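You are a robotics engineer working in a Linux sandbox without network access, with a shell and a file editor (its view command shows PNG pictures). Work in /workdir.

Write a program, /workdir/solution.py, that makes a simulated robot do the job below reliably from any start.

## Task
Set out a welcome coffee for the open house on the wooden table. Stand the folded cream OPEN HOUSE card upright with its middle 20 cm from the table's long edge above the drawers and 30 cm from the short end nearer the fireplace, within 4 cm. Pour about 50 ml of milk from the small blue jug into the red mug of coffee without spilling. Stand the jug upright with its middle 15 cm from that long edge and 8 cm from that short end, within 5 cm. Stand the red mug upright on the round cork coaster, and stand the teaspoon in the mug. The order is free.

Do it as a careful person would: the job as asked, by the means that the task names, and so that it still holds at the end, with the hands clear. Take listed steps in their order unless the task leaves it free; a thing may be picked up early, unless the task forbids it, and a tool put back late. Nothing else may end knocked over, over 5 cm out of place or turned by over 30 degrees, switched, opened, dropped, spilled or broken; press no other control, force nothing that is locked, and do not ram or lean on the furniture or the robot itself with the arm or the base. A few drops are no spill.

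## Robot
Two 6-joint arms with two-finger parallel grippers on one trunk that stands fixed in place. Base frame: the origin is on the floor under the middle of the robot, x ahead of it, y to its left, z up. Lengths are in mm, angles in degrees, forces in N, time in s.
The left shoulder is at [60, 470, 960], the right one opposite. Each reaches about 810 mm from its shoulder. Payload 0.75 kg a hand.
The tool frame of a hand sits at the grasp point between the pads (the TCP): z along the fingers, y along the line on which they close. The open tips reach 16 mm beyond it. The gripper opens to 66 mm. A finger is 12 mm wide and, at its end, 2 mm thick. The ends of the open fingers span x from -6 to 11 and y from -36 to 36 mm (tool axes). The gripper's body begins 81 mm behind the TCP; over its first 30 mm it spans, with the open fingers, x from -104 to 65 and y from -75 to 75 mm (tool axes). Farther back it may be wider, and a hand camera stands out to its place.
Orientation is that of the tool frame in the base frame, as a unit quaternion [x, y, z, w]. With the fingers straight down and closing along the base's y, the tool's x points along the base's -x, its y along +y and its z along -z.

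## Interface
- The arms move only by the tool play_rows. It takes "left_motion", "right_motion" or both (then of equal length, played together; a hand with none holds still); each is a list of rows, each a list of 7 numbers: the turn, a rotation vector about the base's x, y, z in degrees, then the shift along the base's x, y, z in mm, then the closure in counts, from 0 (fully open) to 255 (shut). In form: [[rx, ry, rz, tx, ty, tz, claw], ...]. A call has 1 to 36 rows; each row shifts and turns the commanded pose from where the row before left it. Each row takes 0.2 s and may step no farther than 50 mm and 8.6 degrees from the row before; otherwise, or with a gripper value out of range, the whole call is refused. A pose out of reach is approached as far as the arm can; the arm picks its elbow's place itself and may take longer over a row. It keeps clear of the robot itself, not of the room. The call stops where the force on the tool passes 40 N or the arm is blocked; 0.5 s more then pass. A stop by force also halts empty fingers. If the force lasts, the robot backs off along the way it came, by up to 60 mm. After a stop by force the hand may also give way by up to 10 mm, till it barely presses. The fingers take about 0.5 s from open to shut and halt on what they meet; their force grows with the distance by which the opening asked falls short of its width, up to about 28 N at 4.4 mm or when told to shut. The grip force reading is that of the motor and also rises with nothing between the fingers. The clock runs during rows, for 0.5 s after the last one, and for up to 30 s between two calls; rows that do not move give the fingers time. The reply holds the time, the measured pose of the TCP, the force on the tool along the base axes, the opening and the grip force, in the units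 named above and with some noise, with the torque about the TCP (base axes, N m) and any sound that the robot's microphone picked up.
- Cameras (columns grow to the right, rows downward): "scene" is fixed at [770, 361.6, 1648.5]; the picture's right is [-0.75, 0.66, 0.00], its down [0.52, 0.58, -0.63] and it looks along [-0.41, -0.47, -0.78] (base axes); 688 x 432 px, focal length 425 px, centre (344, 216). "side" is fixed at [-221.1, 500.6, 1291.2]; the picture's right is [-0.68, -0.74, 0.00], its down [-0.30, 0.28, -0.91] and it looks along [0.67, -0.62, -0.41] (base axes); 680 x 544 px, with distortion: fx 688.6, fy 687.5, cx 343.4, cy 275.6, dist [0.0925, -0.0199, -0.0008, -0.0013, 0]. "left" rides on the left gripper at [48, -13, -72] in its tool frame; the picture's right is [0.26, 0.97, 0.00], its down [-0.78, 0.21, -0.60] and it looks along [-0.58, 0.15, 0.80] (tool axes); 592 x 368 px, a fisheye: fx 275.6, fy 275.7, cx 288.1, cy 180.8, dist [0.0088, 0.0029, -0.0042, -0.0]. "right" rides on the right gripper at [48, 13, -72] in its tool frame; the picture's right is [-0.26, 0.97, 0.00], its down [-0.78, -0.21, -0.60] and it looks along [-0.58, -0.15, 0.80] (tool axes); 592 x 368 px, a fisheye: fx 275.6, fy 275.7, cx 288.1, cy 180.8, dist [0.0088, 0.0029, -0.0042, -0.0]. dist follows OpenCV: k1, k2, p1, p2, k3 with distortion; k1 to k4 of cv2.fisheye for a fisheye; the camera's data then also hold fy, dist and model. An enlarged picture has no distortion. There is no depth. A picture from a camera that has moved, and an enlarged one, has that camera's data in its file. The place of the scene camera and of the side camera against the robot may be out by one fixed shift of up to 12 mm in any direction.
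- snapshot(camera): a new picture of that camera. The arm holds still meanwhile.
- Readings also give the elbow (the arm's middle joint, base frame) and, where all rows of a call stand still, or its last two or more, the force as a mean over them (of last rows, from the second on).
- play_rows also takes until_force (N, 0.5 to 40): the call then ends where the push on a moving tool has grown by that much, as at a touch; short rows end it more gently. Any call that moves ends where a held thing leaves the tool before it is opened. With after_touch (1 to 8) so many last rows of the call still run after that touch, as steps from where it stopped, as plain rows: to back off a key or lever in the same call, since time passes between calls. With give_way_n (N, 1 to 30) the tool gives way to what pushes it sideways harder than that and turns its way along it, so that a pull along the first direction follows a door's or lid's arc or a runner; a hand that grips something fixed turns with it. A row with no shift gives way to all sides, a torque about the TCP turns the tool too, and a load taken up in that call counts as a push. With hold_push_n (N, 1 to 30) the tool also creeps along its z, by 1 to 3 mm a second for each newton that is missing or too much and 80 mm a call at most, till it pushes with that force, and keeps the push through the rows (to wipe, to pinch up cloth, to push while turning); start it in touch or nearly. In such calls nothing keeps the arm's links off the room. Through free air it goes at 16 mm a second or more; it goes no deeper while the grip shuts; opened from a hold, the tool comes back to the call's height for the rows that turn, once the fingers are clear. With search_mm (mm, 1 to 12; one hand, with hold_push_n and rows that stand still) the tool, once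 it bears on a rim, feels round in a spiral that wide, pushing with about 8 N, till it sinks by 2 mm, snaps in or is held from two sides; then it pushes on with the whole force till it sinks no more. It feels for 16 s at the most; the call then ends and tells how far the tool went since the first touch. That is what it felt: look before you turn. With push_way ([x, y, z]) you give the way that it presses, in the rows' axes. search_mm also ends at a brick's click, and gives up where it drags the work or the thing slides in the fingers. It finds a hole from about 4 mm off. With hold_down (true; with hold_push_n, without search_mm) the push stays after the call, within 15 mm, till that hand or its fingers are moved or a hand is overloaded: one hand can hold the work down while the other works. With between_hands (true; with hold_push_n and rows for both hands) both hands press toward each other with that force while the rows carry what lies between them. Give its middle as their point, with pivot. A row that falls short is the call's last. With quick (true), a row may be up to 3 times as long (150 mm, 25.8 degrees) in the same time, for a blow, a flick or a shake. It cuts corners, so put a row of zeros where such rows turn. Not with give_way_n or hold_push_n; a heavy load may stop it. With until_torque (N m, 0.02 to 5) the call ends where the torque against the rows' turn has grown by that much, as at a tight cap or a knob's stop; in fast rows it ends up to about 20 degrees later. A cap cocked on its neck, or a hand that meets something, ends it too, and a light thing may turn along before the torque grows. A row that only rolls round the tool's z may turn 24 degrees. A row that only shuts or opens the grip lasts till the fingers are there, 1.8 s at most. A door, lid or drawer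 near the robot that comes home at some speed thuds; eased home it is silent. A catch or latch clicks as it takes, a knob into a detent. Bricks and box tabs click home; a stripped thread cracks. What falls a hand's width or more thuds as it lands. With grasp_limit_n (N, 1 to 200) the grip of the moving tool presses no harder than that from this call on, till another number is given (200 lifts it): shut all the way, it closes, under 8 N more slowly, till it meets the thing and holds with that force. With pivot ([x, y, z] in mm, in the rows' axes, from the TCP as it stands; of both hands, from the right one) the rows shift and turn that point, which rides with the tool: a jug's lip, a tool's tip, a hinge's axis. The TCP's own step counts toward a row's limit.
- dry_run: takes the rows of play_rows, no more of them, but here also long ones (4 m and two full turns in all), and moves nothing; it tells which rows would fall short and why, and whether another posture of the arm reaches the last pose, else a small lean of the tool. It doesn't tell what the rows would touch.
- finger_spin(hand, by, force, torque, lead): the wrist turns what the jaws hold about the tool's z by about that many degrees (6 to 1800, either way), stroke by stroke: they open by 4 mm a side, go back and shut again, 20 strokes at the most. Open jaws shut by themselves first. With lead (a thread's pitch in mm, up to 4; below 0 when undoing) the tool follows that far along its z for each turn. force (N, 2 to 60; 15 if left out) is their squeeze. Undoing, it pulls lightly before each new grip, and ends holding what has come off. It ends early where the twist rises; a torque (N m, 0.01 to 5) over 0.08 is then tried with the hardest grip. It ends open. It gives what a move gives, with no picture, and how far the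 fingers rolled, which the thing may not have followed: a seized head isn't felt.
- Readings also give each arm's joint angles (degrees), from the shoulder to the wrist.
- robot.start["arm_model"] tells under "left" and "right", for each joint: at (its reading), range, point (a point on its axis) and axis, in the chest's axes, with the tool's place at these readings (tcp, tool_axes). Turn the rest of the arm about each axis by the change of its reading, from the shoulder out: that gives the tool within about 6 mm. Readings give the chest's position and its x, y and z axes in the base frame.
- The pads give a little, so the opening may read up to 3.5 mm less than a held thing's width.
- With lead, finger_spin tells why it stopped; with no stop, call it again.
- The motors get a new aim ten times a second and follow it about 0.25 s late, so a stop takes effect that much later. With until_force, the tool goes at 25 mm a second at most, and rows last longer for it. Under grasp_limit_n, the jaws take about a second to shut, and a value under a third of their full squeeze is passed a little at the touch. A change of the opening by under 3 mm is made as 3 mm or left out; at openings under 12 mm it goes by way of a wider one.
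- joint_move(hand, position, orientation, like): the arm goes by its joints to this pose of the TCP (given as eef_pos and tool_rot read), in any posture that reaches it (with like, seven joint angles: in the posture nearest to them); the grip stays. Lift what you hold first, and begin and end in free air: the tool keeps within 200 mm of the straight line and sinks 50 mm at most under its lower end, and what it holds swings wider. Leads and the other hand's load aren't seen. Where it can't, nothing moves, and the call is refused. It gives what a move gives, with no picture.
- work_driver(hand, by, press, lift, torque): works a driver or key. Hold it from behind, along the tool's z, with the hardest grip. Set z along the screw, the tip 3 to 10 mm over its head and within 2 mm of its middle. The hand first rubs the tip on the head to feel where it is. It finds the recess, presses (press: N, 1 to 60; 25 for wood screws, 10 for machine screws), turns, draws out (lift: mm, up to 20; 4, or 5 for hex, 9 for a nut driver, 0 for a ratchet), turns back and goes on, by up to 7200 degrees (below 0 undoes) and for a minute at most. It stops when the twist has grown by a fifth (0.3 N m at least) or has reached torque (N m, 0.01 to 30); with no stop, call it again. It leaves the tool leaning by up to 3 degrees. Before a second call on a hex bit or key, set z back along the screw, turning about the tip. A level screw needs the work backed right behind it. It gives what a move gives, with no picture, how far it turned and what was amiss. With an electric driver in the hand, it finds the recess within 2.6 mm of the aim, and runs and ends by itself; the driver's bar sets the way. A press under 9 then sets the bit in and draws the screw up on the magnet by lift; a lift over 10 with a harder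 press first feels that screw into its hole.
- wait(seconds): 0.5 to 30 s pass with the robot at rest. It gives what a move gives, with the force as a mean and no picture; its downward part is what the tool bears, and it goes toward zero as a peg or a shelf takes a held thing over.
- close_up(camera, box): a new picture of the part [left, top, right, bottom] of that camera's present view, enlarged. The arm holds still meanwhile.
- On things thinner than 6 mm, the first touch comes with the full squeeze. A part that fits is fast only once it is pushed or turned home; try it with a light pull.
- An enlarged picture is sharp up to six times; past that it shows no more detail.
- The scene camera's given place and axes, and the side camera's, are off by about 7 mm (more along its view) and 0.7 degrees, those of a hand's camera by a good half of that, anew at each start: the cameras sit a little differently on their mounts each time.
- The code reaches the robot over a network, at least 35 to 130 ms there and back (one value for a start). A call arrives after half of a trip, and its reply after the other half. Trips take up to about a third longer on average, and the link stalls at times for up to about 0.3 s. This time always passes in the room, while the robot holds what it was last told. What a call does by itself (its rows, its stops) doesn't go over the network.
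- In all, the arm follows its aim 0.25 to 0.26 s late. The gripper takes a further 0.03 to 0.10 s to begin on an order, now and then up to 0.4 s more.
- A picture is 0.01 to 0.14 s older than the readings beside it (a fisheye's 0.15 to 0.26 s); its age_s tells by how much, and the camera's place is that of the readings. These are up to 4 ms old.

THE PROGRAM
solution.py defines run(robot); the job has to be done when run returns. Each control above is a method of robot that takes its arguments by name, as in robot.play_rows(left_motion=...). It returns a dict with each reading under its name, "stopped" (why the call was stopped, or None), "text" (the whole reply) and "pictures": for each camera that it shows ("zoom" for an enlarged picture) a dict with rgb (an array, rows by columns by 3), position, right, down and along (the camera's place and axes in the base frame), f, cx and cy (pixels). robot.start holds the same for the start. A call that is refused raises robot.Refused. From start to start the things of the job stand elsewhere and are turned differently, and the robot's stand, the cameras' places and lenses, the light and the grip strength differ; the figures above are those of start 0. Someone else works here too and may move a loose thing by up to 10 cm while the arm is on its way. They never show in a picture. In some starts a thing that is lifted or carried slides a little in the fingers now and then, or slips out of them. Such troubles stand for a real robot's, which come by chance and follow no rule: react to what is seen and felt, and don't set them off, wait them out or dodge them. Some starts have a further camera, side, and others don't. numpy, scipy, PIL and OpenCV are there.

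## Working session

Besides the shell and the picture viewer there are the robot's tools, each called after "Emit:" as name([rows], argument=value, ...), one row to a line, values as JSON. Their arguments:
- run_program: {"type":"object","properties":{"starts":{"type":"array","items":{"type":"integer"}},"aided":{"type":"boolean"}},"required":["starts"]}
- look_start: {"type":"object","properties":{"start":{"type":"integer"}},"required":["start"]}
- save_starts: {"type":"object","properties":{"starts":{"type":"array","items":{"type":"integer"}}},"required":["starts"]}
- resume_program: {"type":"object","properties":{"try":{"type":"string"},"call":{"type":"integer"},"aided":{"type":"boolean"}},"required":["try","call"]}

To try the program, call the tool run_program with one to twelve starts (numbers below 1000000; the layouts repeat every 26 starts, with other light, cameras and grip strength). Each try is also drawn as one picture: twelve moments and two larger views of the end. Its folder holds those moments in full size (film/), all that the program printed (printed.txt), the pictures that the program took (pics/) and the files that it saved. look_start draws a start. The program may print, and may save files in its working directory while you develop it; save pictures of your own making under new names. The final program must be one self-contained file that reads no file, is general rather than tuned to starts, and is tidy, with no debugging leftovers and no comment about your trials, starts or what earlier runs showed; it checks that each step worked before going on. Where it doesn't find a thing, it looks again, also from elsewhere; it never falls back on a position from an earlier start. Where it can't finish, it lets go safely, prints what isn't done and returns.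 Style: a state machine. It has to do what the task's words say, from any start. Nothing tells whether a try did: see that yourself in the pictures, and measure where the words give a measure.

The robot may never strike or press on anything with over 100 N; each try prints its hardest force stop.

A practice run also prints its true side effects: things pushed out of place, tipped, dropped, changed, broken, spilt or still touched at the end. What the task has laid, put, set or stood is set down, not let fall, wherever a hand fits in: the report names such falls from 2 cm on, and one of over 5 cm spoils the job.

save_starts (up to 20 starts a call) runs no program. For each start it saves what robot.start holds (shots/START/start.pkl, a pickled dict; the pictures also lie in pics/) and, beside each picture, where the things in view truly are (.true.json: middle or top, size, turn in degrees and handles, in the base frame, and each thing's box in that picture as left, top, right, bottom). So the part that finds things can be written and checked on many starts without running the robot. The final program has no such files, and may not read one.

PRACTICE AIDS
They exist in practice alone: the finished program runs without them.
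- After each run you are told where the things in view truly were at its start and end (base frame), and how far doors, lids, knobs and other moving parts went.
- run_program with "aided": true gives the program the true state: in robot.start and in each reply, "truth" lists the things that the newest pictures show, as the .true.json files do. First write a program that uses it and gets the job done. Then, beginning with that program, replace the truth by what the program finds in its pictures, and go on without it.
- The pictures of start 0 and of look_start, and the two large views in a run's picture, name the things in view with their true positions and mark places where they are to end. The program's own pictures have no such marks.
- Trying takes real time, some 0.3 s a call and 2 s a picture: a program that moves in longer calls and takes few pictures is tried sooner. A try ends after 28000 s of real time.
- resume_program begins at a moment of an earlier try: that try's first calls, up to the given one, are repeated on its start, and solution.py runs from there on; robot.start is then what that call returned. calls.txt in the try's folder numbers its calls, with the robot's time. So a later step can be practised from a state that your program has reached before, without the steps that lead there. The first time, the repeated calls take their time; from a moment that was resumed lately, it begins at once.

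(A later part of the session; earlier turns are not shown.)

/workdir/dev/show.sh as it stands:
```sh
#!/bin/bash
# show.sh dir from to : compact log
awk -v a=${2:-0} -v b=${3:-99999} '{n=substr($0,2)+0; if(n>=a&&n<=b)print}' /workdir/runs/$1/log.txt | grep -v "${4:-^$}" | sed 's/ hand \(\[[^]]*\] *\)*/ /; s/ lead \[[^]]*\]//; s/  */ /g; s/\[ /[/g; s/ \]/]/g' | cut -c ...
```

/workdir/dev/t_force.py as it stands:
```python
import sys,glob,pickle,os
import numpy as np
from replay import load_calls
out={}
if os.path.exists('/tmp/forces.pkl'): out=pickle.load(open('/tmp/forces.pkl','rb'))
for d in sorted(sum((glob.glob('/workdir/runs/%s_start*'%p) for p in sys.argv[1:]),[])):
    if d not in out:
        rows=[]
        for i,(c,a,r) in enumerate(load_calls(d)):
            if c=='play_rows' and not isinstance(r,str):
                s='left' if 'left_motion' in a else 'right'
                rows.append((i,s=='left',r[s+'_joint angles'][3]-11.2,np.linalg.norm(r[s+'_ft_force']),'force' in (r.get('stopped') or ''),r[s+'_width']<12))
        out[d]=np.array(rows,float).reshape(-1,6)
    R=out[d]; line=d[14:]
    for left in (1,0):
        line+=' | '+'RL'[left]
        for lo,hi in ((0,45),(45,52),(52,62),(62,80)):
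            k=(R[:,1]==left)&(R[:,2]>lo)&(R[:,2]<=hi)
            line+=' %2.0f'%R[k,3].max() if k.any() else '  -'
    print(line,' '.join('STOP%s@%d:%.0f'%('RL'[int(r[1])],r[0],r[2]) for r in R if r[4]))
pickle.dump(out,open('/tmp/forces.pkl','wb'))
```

Emit:
run_program(starts=[338,343,326,330,328,329,334,336,337,324,325,327])

```text
start 338: the program ran to its end; ended at 787 s after 597 calls; force stops 0; side effects: none; picture: runs/034_start338/film.png
truly, at the start (base frame, mm): open house sign middle [566.0, -91.0, 788.0], turned 117.0 degrees; milk jug middle [381.0, 126.0, 810.0], turned 45.0 degrees; mug middle [454.0, 41.0, 807.0], turned 135.0 degrees; coaster top [523.0, 127.0, 766.0], turned 45.0 degrees; teaspoon middle [502.0, 233.0, 767.0], turned 135.0 degrees; coffee mug top [467.0, 28.0, 767.0], turned 135.0 degrees; coaster middle [523.0, 127.0, 763.0], turned 45.0 degrees; sign-in sheet middle [674.0, 307.0, 763.0], its own corners [[499.0, 285.0, 763.0], [652.0, 132.0, 764.0], [849.0, 329.0, 764.0], [697.0, 482.0, 764.0]], 100% lying open; clipboard middle [686.0, 318.0, 769.0], turned 45.0 degrees
truly, at the end (base frame, mm): open house sign middle [628.0, 47.0, 788.0], turned 120.0 degrees; milk jug middle [418.0, 163.0, 810.0], turned -135.0 degrees; mug middle [543.0, 125.0, 813.0], turned 0.0 degrees; coaster top [524.0, 127.0, 766.0], turned 45.0 degrees; teaspoon middle [519.0, 132.0, 830.0], turned -47.0 degrees; coffee mug top [525.0, 125.0, 773.0], turned 0.0 degrees
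truly, parts that move: clipboard clip turns from -6 (shut) to 28 (open) degrees: -4.5 at the start, -4.5 to -4.5 on the way, -4.5 at the end; ink pad lid turns from 0 (shut) to 178 (open) degrees: 178 at the start, 178 to 178 on the way, 178 at the end; red zero key slides from 0 (shut) to 6 (open) mm: -0 at the start, -0 to -0 on the way, -0 at the end; count key slides from 0 (shut) to 6 (open) mm: -0 at the start, -0 to -0 on the way, -0 at the end; tens wheel turns from -10 (shut) to 334 (open) degrees: -0 at the start, -0 to -0 on the way, -0 at the end; ones wheel turns from -10 (shut) to 334 (open) degrees: -0 at the start, -0 to -0 on the way, -0 at the end; left table drawer slides from 0 (shut) to 330 (open) mm: 0 at the start, 0 to 0 on the way, 0 at the end
The coffee is set out (49 ml of milk poured)

start 343: the program ran to its end; ended at 622 s after 488 calls; force stops 0; side effects: none; picture: runs/034_start343/film.png
truly, at the start (base frame, mm): open house sign middle [533.0, -59.0, 788.0], turned 23.0 degrees; milk jug middle [310.0, 197.0, 810.0], turned 45.0 degrees; mug middle [392.0, 75.0, 807.0], turned -48.0 degrees; coaster top [453.0, 198.0, 766.0], turned 45.0 degrees; teaspoon middle [431.0, 304.0, 767.0], turned 135.0 degrees; coffee mug top [380.0, 88.0, 767.0], turned -48.0 degrees; coaster middle [453.0, 198.0, 763.0], turned 45.0 degrees
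truly, at the end (base frame, mm): open house sign middle [531.0, 105.0, 788.0], turned 30.0 degrees; milk jug middle [351.0, 228.0, 810.0], turned -105.0 degrees; mug middle [472.0, 197.0, 813.0], turned 1.0 degrees; coaster top [453.0, 198.0, 766.0], turned 45.0 degrees; teaspoon middle [466.0, 205.0, 832.0], turned -151.0 degrees; coffee mug top [454.0, 197.0, 773.0], turned 1.0 degrees
truly, parts that move: clipboard clip turns from -6 (shut) to 28 (open) degrees: -4.5 at the start, -4.5 to -4.5 on the way, -4.5 at the end; left table drawer slides from 0 (shut) to 330 (open) mm: 0 at the start, 0 to 0 on the way, 0 at the end; ink pad lid turns from 0 (shut) to 178 (open) degrees: 178 at the start, 178 to 178 on the way, 178 at the end; red zero key slides from 0 (shut) to 6 (open) mm: -0 at the start, -0 to -0 on the way, -0 at the end; count key slides from 0 (shut) to 6 (open) mm: -0 at the start, -0 to -0 on the way, -0 at the end; tens wheel turns from -10 (shut) to 334 (open) degrees: -0 at the start, -0 to -0 on the way, -0 at the end; ones wheel turns from -10 (shut) to 334 (open) degrees: -0 at the start, -0 to -0 on the way, -0 at the end; left number wheel turns from 0 (shut) to 360 (open) degrees: 0 at the start, 0 to 0 on the way, 0 at the end
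The coffee is set out (47 ml of milk poured)

start 326: the program ran to its end; ended at 889 s after 715 calls; force stops 2, the hardest at 40 N; side effects: none; picture: runs/034_start326/film.png
truly, at the start (base frame, mm): open house sign middle [569.0, -89.0, 788.0], turned -25.0 degrees; milk jug middle [266.0, 226.0, 810.0], turned 44.0 degrees; mug middle [475.0, 4.0, 807.0], turned -125.0 degrees; coaster top [453.0, 198.0, 766.0], turned 45.0 degrees; teaspoon middle [431.0, 304.0, 767.0], turned 135.0 degrees; coffee mug top [485.0, 18.0, 767.0], turned -125.0 degrees; coaster middle [453.0, 198.0, 763.0], turned 45.0 degrees
truly, at the end (base frame, mm): open house sign middle [546.0, 109.0, 788.0], turned 30.0 degrees; milk jug middle [349.0, 230.0, 810.0], turned -120.0 degrees; mug middle [469.0, 200.0, 813.0], turned 0.0 degrees; coaster top [452.0, 201.0, 766.0], turned 44.0 degrees; teaspoon middle [463.0, 201.0, 831.0], turned -148.0 degrees; coffee mug top [451.0, 200.0, 773.0], turned 0.0 degrees
truly, parts that move: clipboard clip turns from -6 (shut) to 28 (open) degrees: -4.5 at the start, -4.5 to -4.5 on the way, -4.5 at the end; ink pad lid turns from 0 (shut) to 178 (open) degrees: 178 at the start, 178 to 178 on the way, 178 at the end; red zero key slides from 0 (shut) to 6 (open) mm: -0 at the start, -0 to -0 on the way, -0 at the end; left table drawer slides from 0 (shut) to 330 (open) mm: 0 at the start, 0 to 0 on the way, 0 at the end; count key slides from 0 (shut) to 6 (open) mm: -0 at the start, -0 to -0 on the way, -0 at the end; middle number wheel turns from 0 (shut) to 360 (open) degrees: 0 at the start, 0 to 0 on the way, 0 at the end; left number wheel turns from 0 (shut) to 360 (open) degrees: 0 at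 the start, 0 to 0 on the way, 0 at the end; key box lid turns from 0 (shut) to 110 (open) degrees: -0 at the start, -0 to -0 on the way, -0 at the end
lift: the left arm was stopped: stopped in row 3 (left hand): the force on the tool passed its limit at 40 N (the readings are from after the stop); the commanded pose is now the measured one
carry: the left arm was stopped: stopped in row 4 (left hand): the force on the tool passed its limit at 40 N (the readings are from after the stop); the commanded pose is now the measured one
carry: the left arm was stopped: stopped in row 25 (left hand): the held thing left the tool; the commanded pose is now the measured one
the jug has slid in the fingers
the jug has slid in the fingers
The coffee is set out (50 ml of milk poured)

start 330: the program ran to its end; ended at 698 s after 542 calls; force stops 0; side effects: none; picture: runs/034_start330/film.png
truly, at the start (base frame, mm): open house sign middle [564.0, -1.0, 788.0], turned 0.0 degrees; milk jug middle [268.0, 192.0, 810.0], turned 109.0 degrees; mug middle [369.0, 69.0, 807.0], turned -28.0 degrees; coaster top [453.0, 198.0, 766.0], turned 45.0 degrees; teaspoon middle [431.0, 304.0, 767.0], turned 135.0 degrees; coffee mug top [353.0, 77.0, 767.0], turned -28.0 degrees; coaster middle [453.0, 198.0, 763.0], turned 45.0 degrees; sign-in sheet middle [603.0, 377.0, 763.0], its own corners [[428.0, 355.0, 763.0], [581.0, 202.0, 764.0], [778.0, 399.0, 764.0], [626.0, 552.0, 764.0]], 100% lying open; clipboard middle [615.0, 389.0, 769.0], turned 45.0 degrees
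truly, at the end (base frame, mm): open house sign middle [547.0, 106.0, 788.0], turned 15.0 degrees; milk jug middle [349.0, 228.0, 810.0], turned -120.0 degrees; mug middle [470.0, 192.0, 813.0], turned -15.0 degrees; coaster top [453.0, 198.0, 766.0], turned 45.0 degrees; teaspoon middle [466.0, 197.0, 832.0], turned 178.0 degrees; coffee mug top [453.0, 197.0, 773.0], turned -15.0 degrees; sign-in sheet middle [603.0, 377.0, 763.0], its own corners [[428.0, 355.0, 763.0], [581.0, 202.0, 764.0], [778.0, 399.0, 764.0], [626.0, 552.0, 764.0]], 100% lying open
truly, parts that move: left table drawer slides from 0 (shut) to 330 (open) mm: 0 at the start, 0 to 0 on the way, 0 at the end; clipboard clip turns from -6 (shut) to 28 (open) degrees: -4.5 at the start, -4.5 to -4.5 on the way, -4.5 at the end; ink pad lid turns from 0 (shut) to 178 (open) degrees: 178 at the start, 178 to 178 on the way, 178 at the end; red zero key slides from 0 (shut) to 6 (open) mm: -0 at the start, -0 to -0 on the way, -0 at the end; count key slides from 0 (shut) to 6 (open) mm: -0 at the start, -0 to -0 on the way, -0 at the end; ones wheel turns from -10 (shut) to 334 (open) degrees: -0 at the start, -0 to -0 on the way, -0 at the end; left number wheel turns from 0 (shut) to 360 (open) degrees: 0 at the start, 0 to 0 on the way, 0 at the end; tens wheel turns from -10 (shut) to 334 (open) degrees: -0 at the start, -0 to -0 on the way, -0 at the end
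The coffee is set out (49 ml of milk poured)

start 328: the program ran to its end; ended at 609 s after 531 calls; force stops 0; side effects: none; picture: runs/034_start328/film.png
truly, at the start (base frame, mm): open house sign middle [583.0, 20.0, 788.0], turned -111.0 degrees; milk jug middle [270.0, 182.0, 810.0], turned -149.0 degrees; mug middle [377.0, 69.0, 807.0], turned 127.0 degrees; coaster top [453.0, 198.0, 766.0], turned 45.0 degrees; teaspoon middle [431.0, 304.0, 767.0], turned 135.0 degrees; coffee mug top [388.0, 55.0, 767.0], turned 127.0 degrees; coaster middle [453.0, 198.0, 763.0], turned 45.0 degrees
truly, at the end (base frame, mm): open house sign middle [547.0, 99.0, 788.0], turned -119.0 degrees; milk jug middle [350.0, 232.0, 810.0], turned -119.0 degrees; mug middle [450.0, 214.0, 813.0], turned 106.0 degrees; coaster top [453.0, 198.0, 766.0], turned 45.0 degrees; teaspoon middle [467.0, 198.0, 832.0], turned -173.0 degrees; coffee mug top [455.0, 197.0, 773.0], turned 106.0 degrees
truly, parts that move: clipboard clip turns from -6 (shut) to 28 (open) degrees: -4.5 at the start, -4.5 to -4.5 on the way, -4.5 at the end; left table drawer slides from 0 (shut) to 330 (open) mm: 0 at the start, 0 to 0 on the way, 0 at the end; ink pad lid turns from 0 (shut) to 178 (open) degrees: 178 at the start, 178 to 178 on the way, 178 at the end; red zero key slides from 0 (shut) to 6 (open) mm: -0 at the start, -0 to -0 on the way, -0 at the end; count key slides from 0 (shut) to 6 (open) mm: -0 at the start, -0 to -0 on the way, -0 at the end; tens wheel turns from -10 (shut) to 334 (open) degrees: -0 at the start, -0 to -0 on the way, -0 at the end; ones wheel turns from -10 (shut) to 334 (open) degrees: -0 at the start, -0 to -0 on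 the way, -0 at the end; left number wheel turns from 0 (shut) to 360 (open) degrees: 0 at the start, 0 to 0 on the way, 0 at the end
The coffee is set out (51 ml of milk poured)

start 329: the program ran to its end; ended at 897 s after 748 calls; force stops 0; side effects: none; picture: runs/034_start329/film.png
truly, at the start (base frame, mm): open house sign middle [487.0, -23.0, 788.0], turned -145.0 degrees; milk jug middle [302.0, 200.0, 810.0], turned 45.0 degrees; mug middle [376.0, 89.0, 807.0], turned -30.0 degrees; coaster top [453.0, 198.0, 766.0], turned 45.0 degrees; teaspoon middle [431.0, 304.0, 767.0], turned 135.0 degrees; coffee mug top [361.0, 98.0, 767.0], turned -30.0 degrees; coaster middle [453.0, 198.0, 763.0], turned 45.0 degrees
truly, at the end (base frame, mm): open house sign middle [549.0, 121.0, 788.0], turned -60.0 degrees; milk jug middle [355.0, 234.0, 810.0], turned -121.0 degrees; mug middle [468.0, 198.0, 813.0], turned 0.0 degrees; coaster top [453.0, 198.0, 766.0], turned 45.0 degrees; teaspoon middle [459.0, 201.0, 830.0], turned -161.0 degrees; coffee mug top [451.0, 198.0, 773.0], turned 0.0 degrees; sign-in sheet middle [603.0, 377.0, 763.0], its own corners [[428.0, 355.0, 763.0], [581.0, 202.0, 764.0], [778.0, 399.0, 764.0], [626.0, 552.0, 764.0]], 100% lying open
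truly, parts that move: left table drawer slides from 0 (shut) to 330 (open) mm: 0 at the start, 0 to 0 on the way, 0 at the end; clipboard clip turns from -6 (shut) to 28 (open) degrees: -4.5 at the start, -4.5 to -4.5 on the way, -4.5 at the end; ink pad lid turns from 0 (shut) to 178 (open) degrees: 178 at the start, 178 to 178 on the way, 178 at the end; red zero key slides from 0 (shut) to 6 (open) mm: -0 at the start, -0 to -0 on the way, -0 at the end; tens wheel turns from -10 (shut) to 334 (open) degrees: -0 at the start, -0 to -0 on the way, -0 at the end; count key slides from 0 (shut) to 6 (open) mm: -0 at the start, -0 to -0 on the way, -0 at the end; left number wheel turns from 0 (shut) to 360 (open) degrees: 0 at the start, 0 to 0 on the way, 0 at the end; middle number wheel turns from 0 (shut) to 360 (open) degrees: 0 at the start, 0 to 0 on the way, 0 at the end
the jug has slid in the fingers
The coffee is set out (51 ml of milk poured)

start 334: the program ran to its end; ended at 866 s after 702 calls; force stops 0; side effects: none; picture: runs/034_start334/film.png
truly, at the start (base frame, mm): open house sign middle [560.0, 47.0, 788.0], turned -157.0 degrees; milk jug middle [314.0, 233.0, 810.0], turned 73.0 degrees; mug middle [414.0, 107.0, 807.0], turned 59.0 degrees; coaster top [488.0, 233.0, 766.0], turned 45.0 degrees; teaspoon middle [467.0, 339.0, 767.0], turned 135.0 degrees; coffee mug top [405.0, 91.0, 767.0], turned 59.0 degrees; coaster middle [488.0, 233.0, 763.0], turned 45.0 degrees
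truly, at the end (base frame, mm): open house sign middle [580.0, 143.0, 788.0], turned -165.0 degrees; milk jug middle [381.0, 266.0, 810.0], turned -134.0 degrees; mug middle [499.0, 247.0, 813.0], turned 59.0 degrees; coaster top [490.0, 233.0, 766.0], turned 46.0 degrees; teaspoon middle [504.0, 234.0, 832.0], turned -124.0 degrees; coffee mug top [490.0, 231.0, 773.0], turned 59.0 degrees
truly, parts that move: left table drawer slides from 0 (shut) to 330 (open) mm: 0 at the start, 0 to 0 on the way, 0 at the end; red zero key slides from 0 (shut) to 6 (open) mm: -0 at the start, -0 to -0 on the way, -0 at the end; clipboard clip turns from -6 (shut) to 28 (open) degrees: -4.5 at the start, -4.5 to -4.5 on the way, -4.5 at the end; ink pad lid turns from 0 (shut) to 178 (open) degrees: 178 at the start, 178 to 178 on the way, 178 at the end; count key slides from 0 (shut) to 6 (open) mm: -0 at the start, -0 to -0 on the way, -0 at the end; tens wheel turns from -10 (shut) to 334 (open) degrees: -0 at the start, -0 to -0 on the way, -0 at the end; ones wheel turns from -10 (shut) to 334 (open) degrees: -0 at the start, -0 to -0 on the way, -0 at the end
the mug has slid in the fingers
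the jug has slid in the fingers
The coffee is set out (46 ml of milk poured)

start 336: the program ran to its end; ended at 802 s after 693 calls; force stops 0; side effects: none; picture: runs/034_start336/film.png
truly, at the start (base frame, mm): open house sign middle [461.0, 15.0, 788.0], turned 57.0 degrees; milk jug middle [310.0, 197.0, 810.0], turned 45.0 degrees; mug middle [383.0, 112.0, 807.0], turned 135.0 degrees; coaster top [453.0, 198.0, 766.0], turned 45.0 degrees; teaspoon middle [431.0, 304.0, 767.0], turned 135.0 degrees; coffee mug top [396.0, 99.0, 767.0], turned 135.0 degrees; coaster middle [453.0, 198.0, 763.0], turned 45.0 degrees
truly, at the end (base frame, mm): open house sign middle [548.0, 118.0, 788.0], turned 105.0 degrees; milk jug middle [354.0, 228.0, 810.0], turned -90.0 degrees; mug middle [462.0, 215.0, 813.0], turned 60.0 degrees; coaster top [453.0, 198.0, 766.0], turned 45.0 degrees; teaspoon middle [447.0, 205.0, 830.0], turned -39.0 degrees; coffee mug top [453.0, 199.0, 773.0], turned 60.0 degrees; sign-in sheet middle [603.0, 377.0, 763.0], its own corners [[428.0, 355.0, 763.0], [581.0, 202.0, 764.0], [779.0, 399.0, 764.0], [626.0, 552.0, 764.0]], 100% lying open; clipboard middle [615.0, 389.0, 769.0], turned 45.0 degrees
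truly, parts that move: clipboard clip turns from -6 (shut) to 28 (open) degrees: -4.5 at the start, -4.5 to -4.5 on the way, -4.5 at the end; ink pad lid turns from 0 (shut) to 178 (open) degrees: 178 at the start, 178 to 178 on the way, 178 at the end; red zero key slides from 0 (shut) to 6 (open) mm: -0 at the start, -0 to -0 on the way, -0 at the end; tens wheel turns from -10 (shut) to 334 (open) degrees: -0 at the start, -0 to -0 on the way, -0 at the end; ones wheel turns from -10 (shut) to 334 (open) degrees: -0 at the start, -0 to -0 on the way, -0 at the end; count key slides from 0 (shut) to 6 (open) mm: -0 at the start, -0 to -0 on the way, -0 at the end; left table drawer slides from 0 (shut) to 330 (open) mm: 0 at the start, 0 to 0 on the way, 0 at the end; left number wheel turns from 0 (shut) to 360 (open) degrees: 0 at the start, 0 to 0 on the way, 0 at the end
things are not where they were
The coffee is set out (50 ml of milk poured)

start 337: the program ran to its end; ended at 768 s after 646 calls; force stops 0; side effects: none; picture: runs/034_start337/film.png
truly, at the start (base frame, mm): open house sign middle [441.0, 32.0, 788.0], turned -133.0 degrees; milk jug middle [257.0, 207.0, 810.0], turned 45.0 degrees; mug middle [383.0, 112.0, 807.0], turned 135.0 degrees; coaster top [453.0, 198.0, 766.0], turned 45.0 degrees; teaspoon middle [431.0, 304.0, 767.0], turned 135.0 degrees; coffee mug top [396.0, 99.0, 767.0], turned 135.0 degrees; coaster middle [453.0, 198.0, 763.0], turned 45.0 degrees; sign-in sheet middle [603.0, 377.0, 763.0], its own corners [[428.0, 355.0, 763.0], [581.0, 202.0, 764.0], [778.0, 399.0, 764.0], [626.0, 552.0, 764.0]], 100% lying open; clipboard middle [615.0, 389.0, 769.0], turned 45.0 degrees
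truly, at the end (base frame, mm): open house sign middle [550.0, 117.0, 788.0], turned -90.0 degrees; milk jug middle [353.0, 233.0, 810.0], turned -120.0 degrees; mug middle [453.0, 217.0, 813.0], turned 90.0 degrees; coaster top [453.0, 198.0, 766.0], turned 45.0 degrees; teaspoon middle [465.0, 196.0, 832.0], turned 177.0 degrees; coffee mug top [453.0, 199.0, 773.0], turned 90.0 degrees; sign-in sheet middle [603.0, 377.0, 763.0], its own corners [[428.0, 355.0, 763.0], [581.0, 202.0, 764.0], [778.0, 399.0, 764.0], [626.0, 552.0, 764.0]], 100% lying open; clipboard middle [615.0, 389.0, 769.0], turned 45.0 degrees
truly, parts that move: clipboard clip turns from -6 (shut) to 28 (open) degrees: -4.5 at the start, -4.5 to -4.5 on the way, -4.5 at the end; left table drawer slides from 0 (shut) to 330 (open) mm: 0 at the start, 0 to 0 on the way, 0 at the end; ink pad lid turns from 0 (shut) to 178 (open) degrees: 178 at the start, 178 to 178 on the way, 178 at the end; red zero key slides from 0 (shut) to 6 (open) mm: -0 at the start, -0 to -0 on the way, -0 at the end; count key slides from 0 (shut) to 6 (open) mm: -0 at the start, -0 to -0 on the way, -0 at the end; tens wheel turns from -10 (shut) to 334 (open) degrees: -0 at the start, -0 to -0 on the way, -0 at the end; ones wheel turns from -10 (shut) to 334 (open) degrees: -0 at the start, -0 to -0 on the way, -0 at the end
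The coffee is set out (52 ml of milk poured)

start 324: the program ran to its end; ended at 632 s after 519 calls; force stops 0; side effects: none; picture: runs/034_start324/film.png
truly, at the start (base frame, mm): open house sign middle [482.0, -13.0, 788.0], turned -67.0 degrees; milk jug middle [310.0, 197.0, 810.0], turned 45.0 degrees; mug middle [366.0, 90.0, 807.0], turned -166.0 degrees; coaster top [453.0, 198.0, 766.0], turned 45.0 degrees; teaspoon middle [431.0, 304.0, 767.0], turned 135.0 degrees; coffee mug top [383.0, 95.0, 767.0], turned -166.0 degrees; coaster middle [453.0, 198.0, 763.0], turned 45.0 degrees; sign-in sheet middle [603.0, 377.0, 763.0], its own corners [[428.0, 355.0, 763.0], [581.0, 202.0, 764.0], [778.0, 399.0, 764.0], [626.0, 552.0, 764.0]], 100% lying open; clipboard middle [615.0, 389.0, 769.0], turned 45.0 degrees
truly, at the end (base frame, mm): open house sign middle [547.0, 118.0, 788.0], turned -75.0 degrees; milk jug middle [351.0, 230.0, 810.0], turned -120.0 degrees; mug middle [449.0, 216.0, 813.0], turned 104.0 degrees; teaspoon middle [447.0, 209.0, 832.0], turned -52.0 degrees; sign-in sheet middle [603.0, 377.0, 763.0], its own corners [[428.0, 355.0, 763.0], [581.0, 202.0, 764.0], [778.0, 399.0, 764.0], [626.0, 552.0, 764.0]], 100% lying open
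truly, parts that move: clipboard clip turns from -6 (shut) to 28 (open) degrees: -4.5 at the start, -4.5 to -4.5 on the way, -4.5 at the end; left table drawer slides from 0 (shut) to 330 (open) mm: 0 at the start, 0 to 0 on the way, 0 at the end; ink pad lid turns from 0 (shut) to 178 (open) degrees: 178 at the start, 178 to 178 on the way, 178 at the end; red zero key slides from 0 (shut) to 6 (open) mm: -0 at the start, -0 to -0 on the way, -0 at the end; count key slides from 0 (shut) to 6 (open) mm: -0 at the start, -0 to -0 on the way, -0 at the end; tens wheel turns from -10 (shut) to 334 (open) degrees: -0 at the start, -0 to -0 on the way, -0 at the end; ones wheel turns from -10 (shut) to 334 (open) degrees: -0 at the start, -0 to -0 on the way, -0 at the end
The coffee is set out (52 ml of milk poured)

start 325: the program ran to its end; ended at 609 s after 523 calls; force stops 0; side effects: none; picture: runs/034_start325/film.png
truly, at the start (base frame, mm): open house sign middle [598.0, 33.0, 788.0], turned -19.0 degrees; milk jug middle [269.0, 191.0, 810.0], turned 93.0 degrees; mug middle [389.0, 90.0, 807.0], turned -31.0 degrees; coaster top [453.0, 198.0, 766.0], turned 45.0 degrees; teaspoon middle [431.0, 304.0, 767.0], turned 135.0 degrees; coffee mug top [373.0, 99.0, 767.0], turned -31.0 degrees; coaster middle [453.0, 198.0, 763.0], turned 45.0 degrees
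truly, at the end (base frame, mm): open house sign middle [548.0, 119.0, 788.0], turned -75.0 degrees; milk jug middle [351.0, 231.0, 810.0], turned -119.0 degrees; mug middle [472.0, 196.0, 813.0], turned 0.0 degrees; coaster top [453.0, 198.0, 766.0], turned 45.0 degrees; teaspoon middle [465.0, 200.0, 832.0], turned -168.0 degrees; coffee mug top [454.0, 196.0, 773.0], turned 0.0 degrees
truly, parts that move: clipboard clip turns from -6 (shut) to 28 (open) degrees: -4.5 at the start, -4.5 to -4.5 on the way, -4.5 at the end; ink pad lid turns from 0 (shut) to 178 (open) degrees: 178 at the start, 178 to 178 on the way, 178 at the end; red zero key slides from 0 (shut) to 6 (open) mm: -0 at the start, -0 to -0 on the way, -0 at the end; tens wheel turns from -10 (shut) to 334 (open) degrees: -0 at the start, -0 to -0 on the way, -0 at the end; count key slides from 0 (shut) to 6 (open) mm: -0 at the start, -0 to -0 on the way, -0 at the end; ones wheel turns from -10 (shut) to 334 (open) degrees: -0 at the start, -0 to -0 on the way, -0 at the end; left number wheel turns from 0 (shut) to 360 (open) degrees: 0 at the start, 0 to 0 on the way, 0 at the end
The coffee is set out (49 ml of milk poured)

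start 327: the program ran to its end; ended at 595 s after 497 calls; force stops 0; side effects: none; picture: runs/034_start327/film.png
truly, at the start (base frame, mm): open house sign middle [549.0, 53.0, 788.0], turned 13.0 degrees; milk jug middle [310.0, 267.0, 810.0], turned 45.0 degrees; mug middle [371.0, 160.0, 807.0], turned 14.0 degrees; coaster top [453.0, 269.0, 766.0], turned 45.0 degrees; teaspoon middle [431.0, 375.0, 767.0], turned 135.0 degrees; coffee mug top [354.0, 156.0, 767.0], turned 14.0 degrees; coaster middle [453.0, 269.0, 763.0], turned 45.0 degrees; sign-in sheet middle [603.0, 448.0, 763.0], its own corners [[428.0, 426.0, 763.0], [581.0, 273.0, 764.0], [778.0, 470.0, 764.0], [626.0, 623.0, 764.0]], 100% lying open; clipboard middle [615.0, 460.0, 769.0], turned 45.0 degrees
truly, at the end (base frame, mm): open house sign middle [542.0, 190.0, 788.0], turned 31.0 degrees; milk jug middle [345.0, 301.0, 810.0], turned -120.0 degrees; mug middle [470.0, 273.0, 813.0], turned 16.0 degrees; coaster top [453.0, 269.0, 766.0], turned 45.0 degrees; teaspoon middle [463.0, 268.0, 830.0], turned -161.0 degrees; coffee mug top [453.0, 268.0, 773.0], turned 16.0 degrees; sign-in sheet middle [603.0, 448.0, 763.0], its own corners [[428.0, 426.0, 763.0], [581.0, 273.0, 764.0], [778.0, 470.0, 764.0], [626.0, 623.0, 764.0]], 100% lying open; clipboard middle [615.0, 460.0, 769.0], turned 45.0 degrees; coaster middle [453.0, 269.0, 763.0], turned 45.0 degrees
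truly, parts that move: left table drawer slides from 0 (shut) to 330 (open) mm: 0 at the start, 0 to 0 on the way, 0 at the end; clipboard clip turns from -6 (shut) to 28 (open) degrees: -4.5 at the start, -4.5 to -4.5 on the way, -4.5 at the end; ink pad lid turns from 0 (shut) to 178 (open) degrees: 178 at the start, 178 to 178 on the way, 178 at the end; red zero key slides from 0 (shut) to 6 (open) mm: -0 at the start, -0 to -0 on the way, -0 at the end; key box lid turns from 0 (shut) to 110 (open) degrees: -0 at the start, -0 to -0 on the way, -0 at the end; count key slides from 0 (shut) to 6 (open) mm: -0 at the start, -0 to -0 on the way, -0 at the end; tens wheel turns from -10 (shut) to 334 (open) degrees: -0 at the start, -0 to -0 on the way, -0 at the end
The coffee is set out (48 ml of milk poured)
```

```bash
cd /workdir && ls runs/034_start338 | head -20 && cat dev/ends.py && python dev/ends.py 034; for d in runs/034_start*; do echo $d $(grep -h 'END' $d/log.txt); done
```

```text
calls.pkl
calls.txt
film
film.png
log.txt
pics
printed.txt
solution.py
v006.jpg
v020.jpg
v026.jpg
v031.jpg
v037.jpg
v052.jpg
v058.jpg
v063.jpg
v069.jpg
v074.jpg
v082.jpg
v092.jpg
import sys,glob,cv2,numpy as np
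ims=[]
for d in sorted(glob.glob('/workdir/runs/%s_start*'%sys.argv[1])):
    im=cv2.imread(d+'/film.png')[600:,:]; im=cv2.resize(im,None,fx=0.8,fy=0.8,interpolation=cv2.INTER_AREA); cv2.putText(im,d.split('start')[-1],(8,48),0,0.9,(0,255,255),2); ims.append(im)
while len(ims)%2: ims.append(0*ims[0])
cv2.imwrite('/tmp/a.png',np.vstack([np.hstack(ims[k:k+2]) for k in range(0,len(ims),2)]))
runs/034_start324 [519 632] END poured 51.5 card[199.4 299.4] coaster[189.8 176. ] jug[159. 77.8] mug[191.4 177. ] spoon[190.6 181.6]
runs/034_start325 [523 609] END poured 48.8 card[201.5 300.8] coaster[190. 178.8] jug[159. 78.7] mug[189.9 181.1] spoon[185.9 178.8]
runs/034_start326 [715 888] END poured 49.5 card[193.4 307.2] coaster[192.5 175.9] jug[158.7 78.1] mug[192.2 176.3] spoon[188.4 173.7]
runs/034_start327 [497 595] END poured 48.1 card[201. 300.9] coaster[194.3 182.3] jug[158.5 78.5] mug[194.4 182.9] spoon[195. 183.4]
runs/034_start328 [531 609] END poured 50.8 card[187.1 317.5] coaster[190.3 180.5] jug[158.3 78.4] mug[190.7 182.3] spoon[187.1 179.5]
runs/034_start329 [748 896] END poured 50.7 card[201.1 299.1] coaster[186.9 177.3] jug[160.2 78.5] mug[185.2 175.4] spoon[181. 173.4]
runs/034_start330 [542 697] END poured 49.0 card[192.7 309.2] coaster[192.9 177.7] jug[158.3 79.2] mug[192. 178.8] spoon[189. 175.3]
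runs/034_start334 [702 866] END poured 46.4 card[193. 309.] coaster[193.4 181.4] jug[158.2 81. ] mug[192. 182.2] spoon[192.7 182.3]
runs/034_start336 [693 802] END poured 50.2 card[199.8 300.4] coaster[190.6 177.2] jug[155.8 73.5] mug[191.7 176.9] spoon[191.9 181.5]
runs/034_start337 [646 767] END poured 52.3 card[201.3 302.5] coaster[187.5 176.5] jug[158.2 77.2] mug[188.4 176. ] spoon[185.2 172.6]
runs/034_start338 [597 787] END poured 49.2 card[209. 307.4] coaster[191. 177.9] jug[159.9 78.4] mug[190.9 179.5] spoon[190.4 184.1]
runs/034_start343 [488 622] END poured 47.1 card[181.4 300.1] coaster[192.8 179.7] jug[157.8 76.4] mug[193. 180.8] spoon[188.4 180.1]
```

View /tmp/a.png

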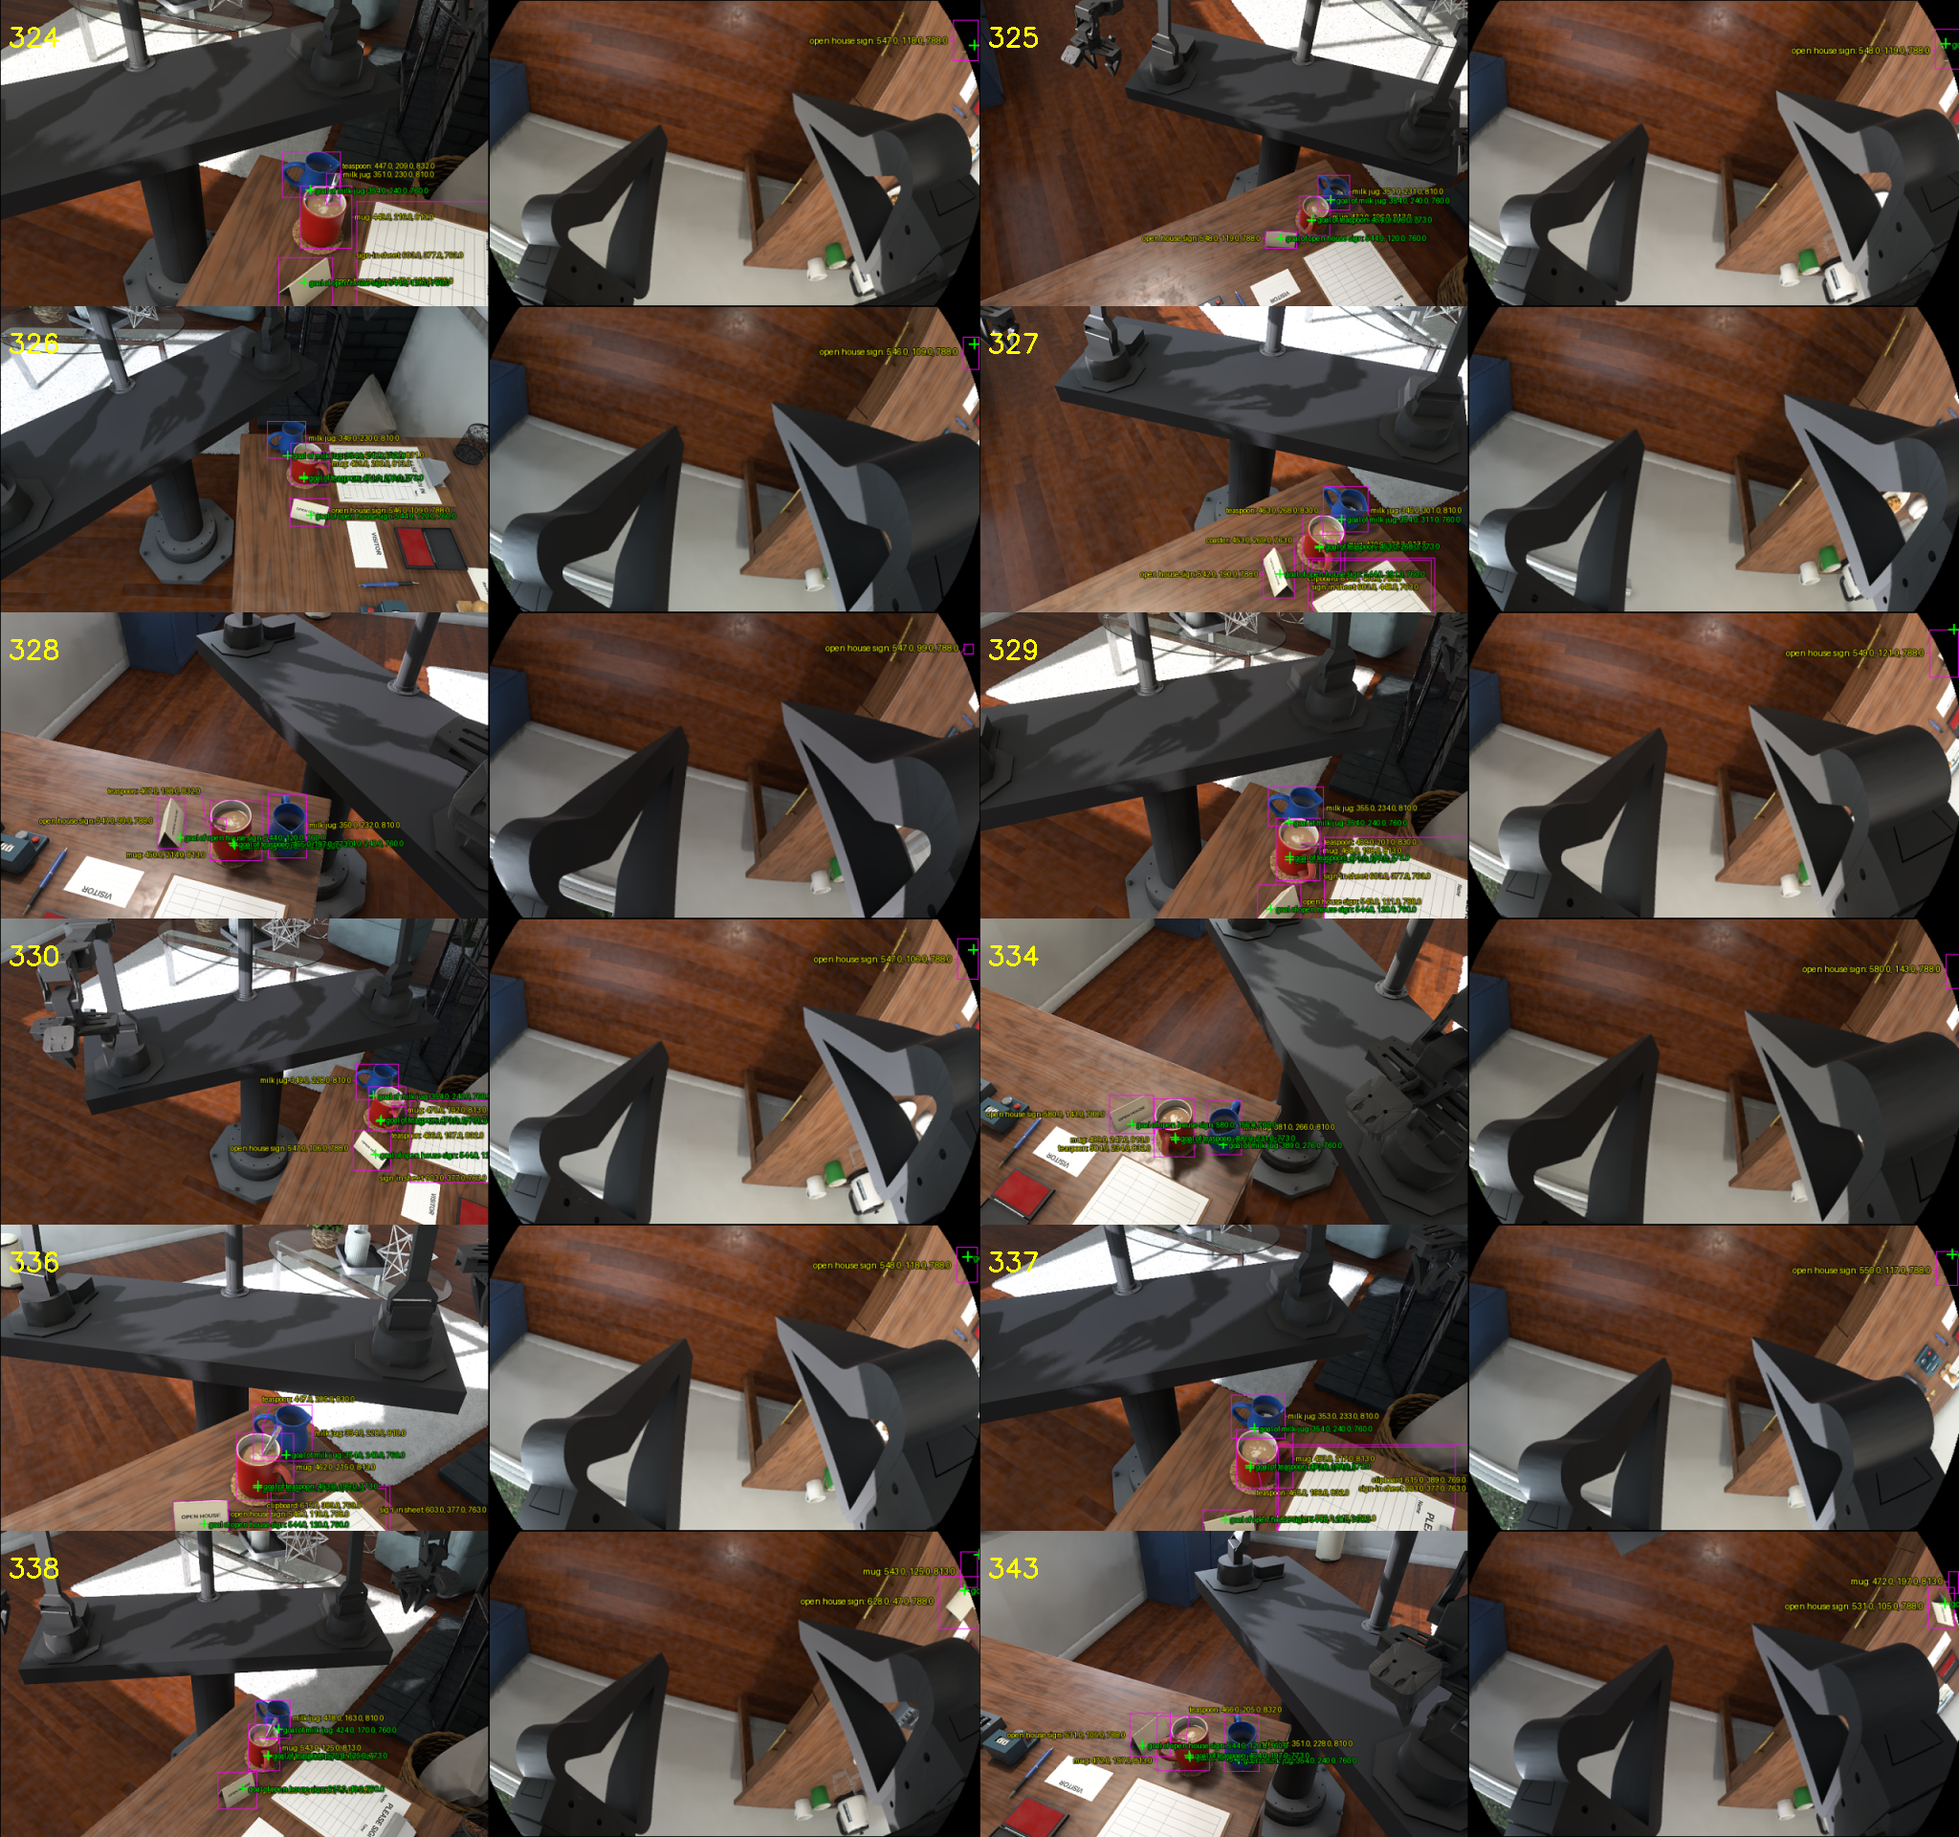

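```bash
cd /workdir && grep -n "errand\|TROUBLE\|REPLY\|put_down" runs/034_start326/log.txt | cut -c1-170; cd dev; python t_force.py 034; cd ..; dev/show.sh 034_start326 160 260 ' fit ' | cut -c1-170
```

```text
29:[ 74   141]   errand spoon left aim hand lean 10 at [99.1  0.  16.1] leeway 29 move 10 0 s
69:[136   244]   errand mug left aim hand lean 30 at [-36.4   6.6  89.5] leeway 23 move 0 14 s
83:[168   292] REPLY play_rows stopped in row 3 (left hand): the force on the tool passed its limit at 40 N (the readings are from after the stop); the commanded pose is 
84:[168   292] TROUBLE the left arm was stopped: stopped in row 3 (left hand): the force on the tool passed its limit at 40 N (the readings are from after the stop); the 
89:[174   296] REPLY play_rows stopped in row 4 (left hand): the force on the tool passed its limit at 40 N (the readings are from after the stop); the commanded pose is 
90:[174   296] TROUBLE the left arm was stopped: stopped in row 4 (left hand): the force on the tool passed its limit at 40 N (the readings are from after the stop); the 
104:[188   308]   errand mug left aim hand lean 30 at [-32.   18.6  89.5] leeway 21 move 0 17 s
122:[223   365] REPLY play_rows stopped in row 25 (left hand): the held thing left the tool; the commanded pose is now the measured one [] 
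123:[223   365] TROUBLE the left arm was stopped: stopped in row 25 (left hand): the held thing left the tool; the commanded pose is now the measured one
137:[237   379]   errand mug left aim hand lean 15 at [-31.2  19.9  90.3] leeway 30 move 0 19 s
178:[310   471]   errand card right aim hand lean 58 at [39.9  0.  45.2] leeway 4 move 110 10 s
219:[384   559]   errand jug left aim hand lean 0 at [ 23.7 -15.7  90. ] leeway 33 move 24 2 s
245:[431   611] == put_down jug cpu 130
259:[449   635]   errand jug left aim hand lean 0 at [19.6 20.6 90. ] leeway 40 move 24 2 s
282:[490   674] == put_down jug cpu 136
296:[507   695]   errand jug left aim hand lean 0 at [19.6 20.6 90. ] leeway 39 move 24 2 s
034_start324 | L 28 32 29 28 | R  -  - 21 20 
034_start325 | L 33 28 24 24 | R  -  - 18 17 
034_start326 | L  - 13 25 25 | R 27 21 22 17 STOPL@168:58 STOPL@174:59
034_start327 | L  - 26 26 23 | R 16 22 18 16 
034_start328 | L  -  - 26 24 | R 25 25 26 21 
034_start329 | L  - 26 28 26 | R  -  - 20 19 
034_start330 | L  - 27 23 25 | R  -  - 21 20 
034_start334 | L  - 25 29 25 | R  - 25 25 24 
034_start336 | L  -  - 25 22 | R  -  - 25 21 
034_start337 | L  -  - 25 25 | R  -  - 26 23 
034_start338 | L 31 32 33 25 | R  -  - 13 17 
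034_start343 | L  -  - 23 23 | R  - 24  7 22 
[162 283] obs l 
[162 283] == grasp mug cpu 62
[163 285] fingers (0, 200) -> 5.0
[163 285] == lift mug cpu 62
[168 292] REPLY play_rows stopped in row 3 (left hand): the force on the tool passed its limit at 40 N (the readings are from after the stop); the commanded pose is now t
[168 292] TROUBLE the left arm was stopped: stopped in row 3 (left hand): the force on the tool passed its limit at 40 N (the readings are from after the stop); the comma
[168 292] == recover mug cpu 62
[173 294] obs l HELD mug slid [0.7 -0.2 -1.3 -0.6 -1.1 0.6] lean 0.7 low 11.1 w 5.0 tips 1.3 
[173 294] == carry mug cpu 62
[174 296] REPLY play_rows stopped in row 4 (left hand): the force on the tool passed its limit at 40 N (the readings are from after the stop); the commanded pose is now t
[174 296] TROUBLE the left arm was stopped: stopped in row 4 (left hand): the force on the tool passed its limit at 40 N (the readings are from after the stop); the comma
[174 296] == recover mug cpu 62
[179 298] obs l HELD mug slid [-0. -0.3 -0.1 -0.6 -0.1 0.1] lean 2.4 low 0.3 w 5.0 tips 1.2 
[179 298] == release mug cpu 63
[180 300] fingers (26, 200) -> 25.7
[180 300] == withdraw mug cpu 63
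[181 303] go 1 calls, off [-1.6 -1.3 0.3 3.9 -2. 19.5]
[185 304] obs l 
[185 304] == inspect mug cpu 63
[188 308] obs 
[188 308] == choose cpu 63
[188 308] errand mug left aim lean 30 at [-32. 18.6 89.5] leeway 21 move 0 17 s
[188 308] == approach mug cpu 80
[189 327] fingers (26,) -> 25.7
[194 332] obs l 
[204 345] go 10 calls, off [-0.1 0.1 -0.3 0.6 1. -0.9]
[208 346] obs l 
[210 350] go 2 calls, off [0. 0.2 0.2 -0.1 0. 0.2]
[214 351] obs l 
[214 351] == grasp mug cpu 82
[215 353] fingers (0, 200) -> 5.3
[215 353] == lift mug cpu 82
[218 357] go 3 calls, off [0.1 0. 0.2 0.1 0.5 -0.5]
[222 358] obs l HELD mug slid [1.2 0.4 -1.9 -0.7 -1.5 -1.2] lean 0.6 low 21.1 w 5.3 tips 0.7 
[222 358] == carry mug cpu 82
[223 365] REPLY play_rows stopped in row 25 (left hand): the held thing left the tool; the commanded pose is now the measured one [] 
[223 365] TROUBLE the left arm was stopped: stopped in row 25 (left hand): the held thing left the tool; the commanded pose is now the measured one
[223 365] == recover mug cpu 82
[223 365] == release mug cpu 82
[225 367] fingers (26, 200) -> 26.1
[225 367] == withdraw mug cpu 82
[226 370] go 1 calls, off [-1.6 -1.1 -0.1 -0.8 -0.5 16.1]
[232 371] seek mug True 0.49 -> 1.31 [5.2 1. 15.8 -2. 8. 3.2] lean 5.3 z 3.2
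[234 371] obs l 
[234 371] == inspect mug cpu 86
[237 379] obs 
[237 379] == choose cpu 86
[237 379] errand mug left aim lean 15 at [-31.2 19.9 90.3] leeway 30 move 0 19 s
[237 379] == approach mug cpu 105
[238 399] fingers (26,) -> 26.1
[243 404] obs l 
[248 411] go 5 calls, off [-0.1 0.2 -0.1 -0.8 -0.5 -0.2]
[252 412] obs l 
[260 423] go 8 calls, off [0.2 -0. 0.1 0.2 -0.1 0.6]
```

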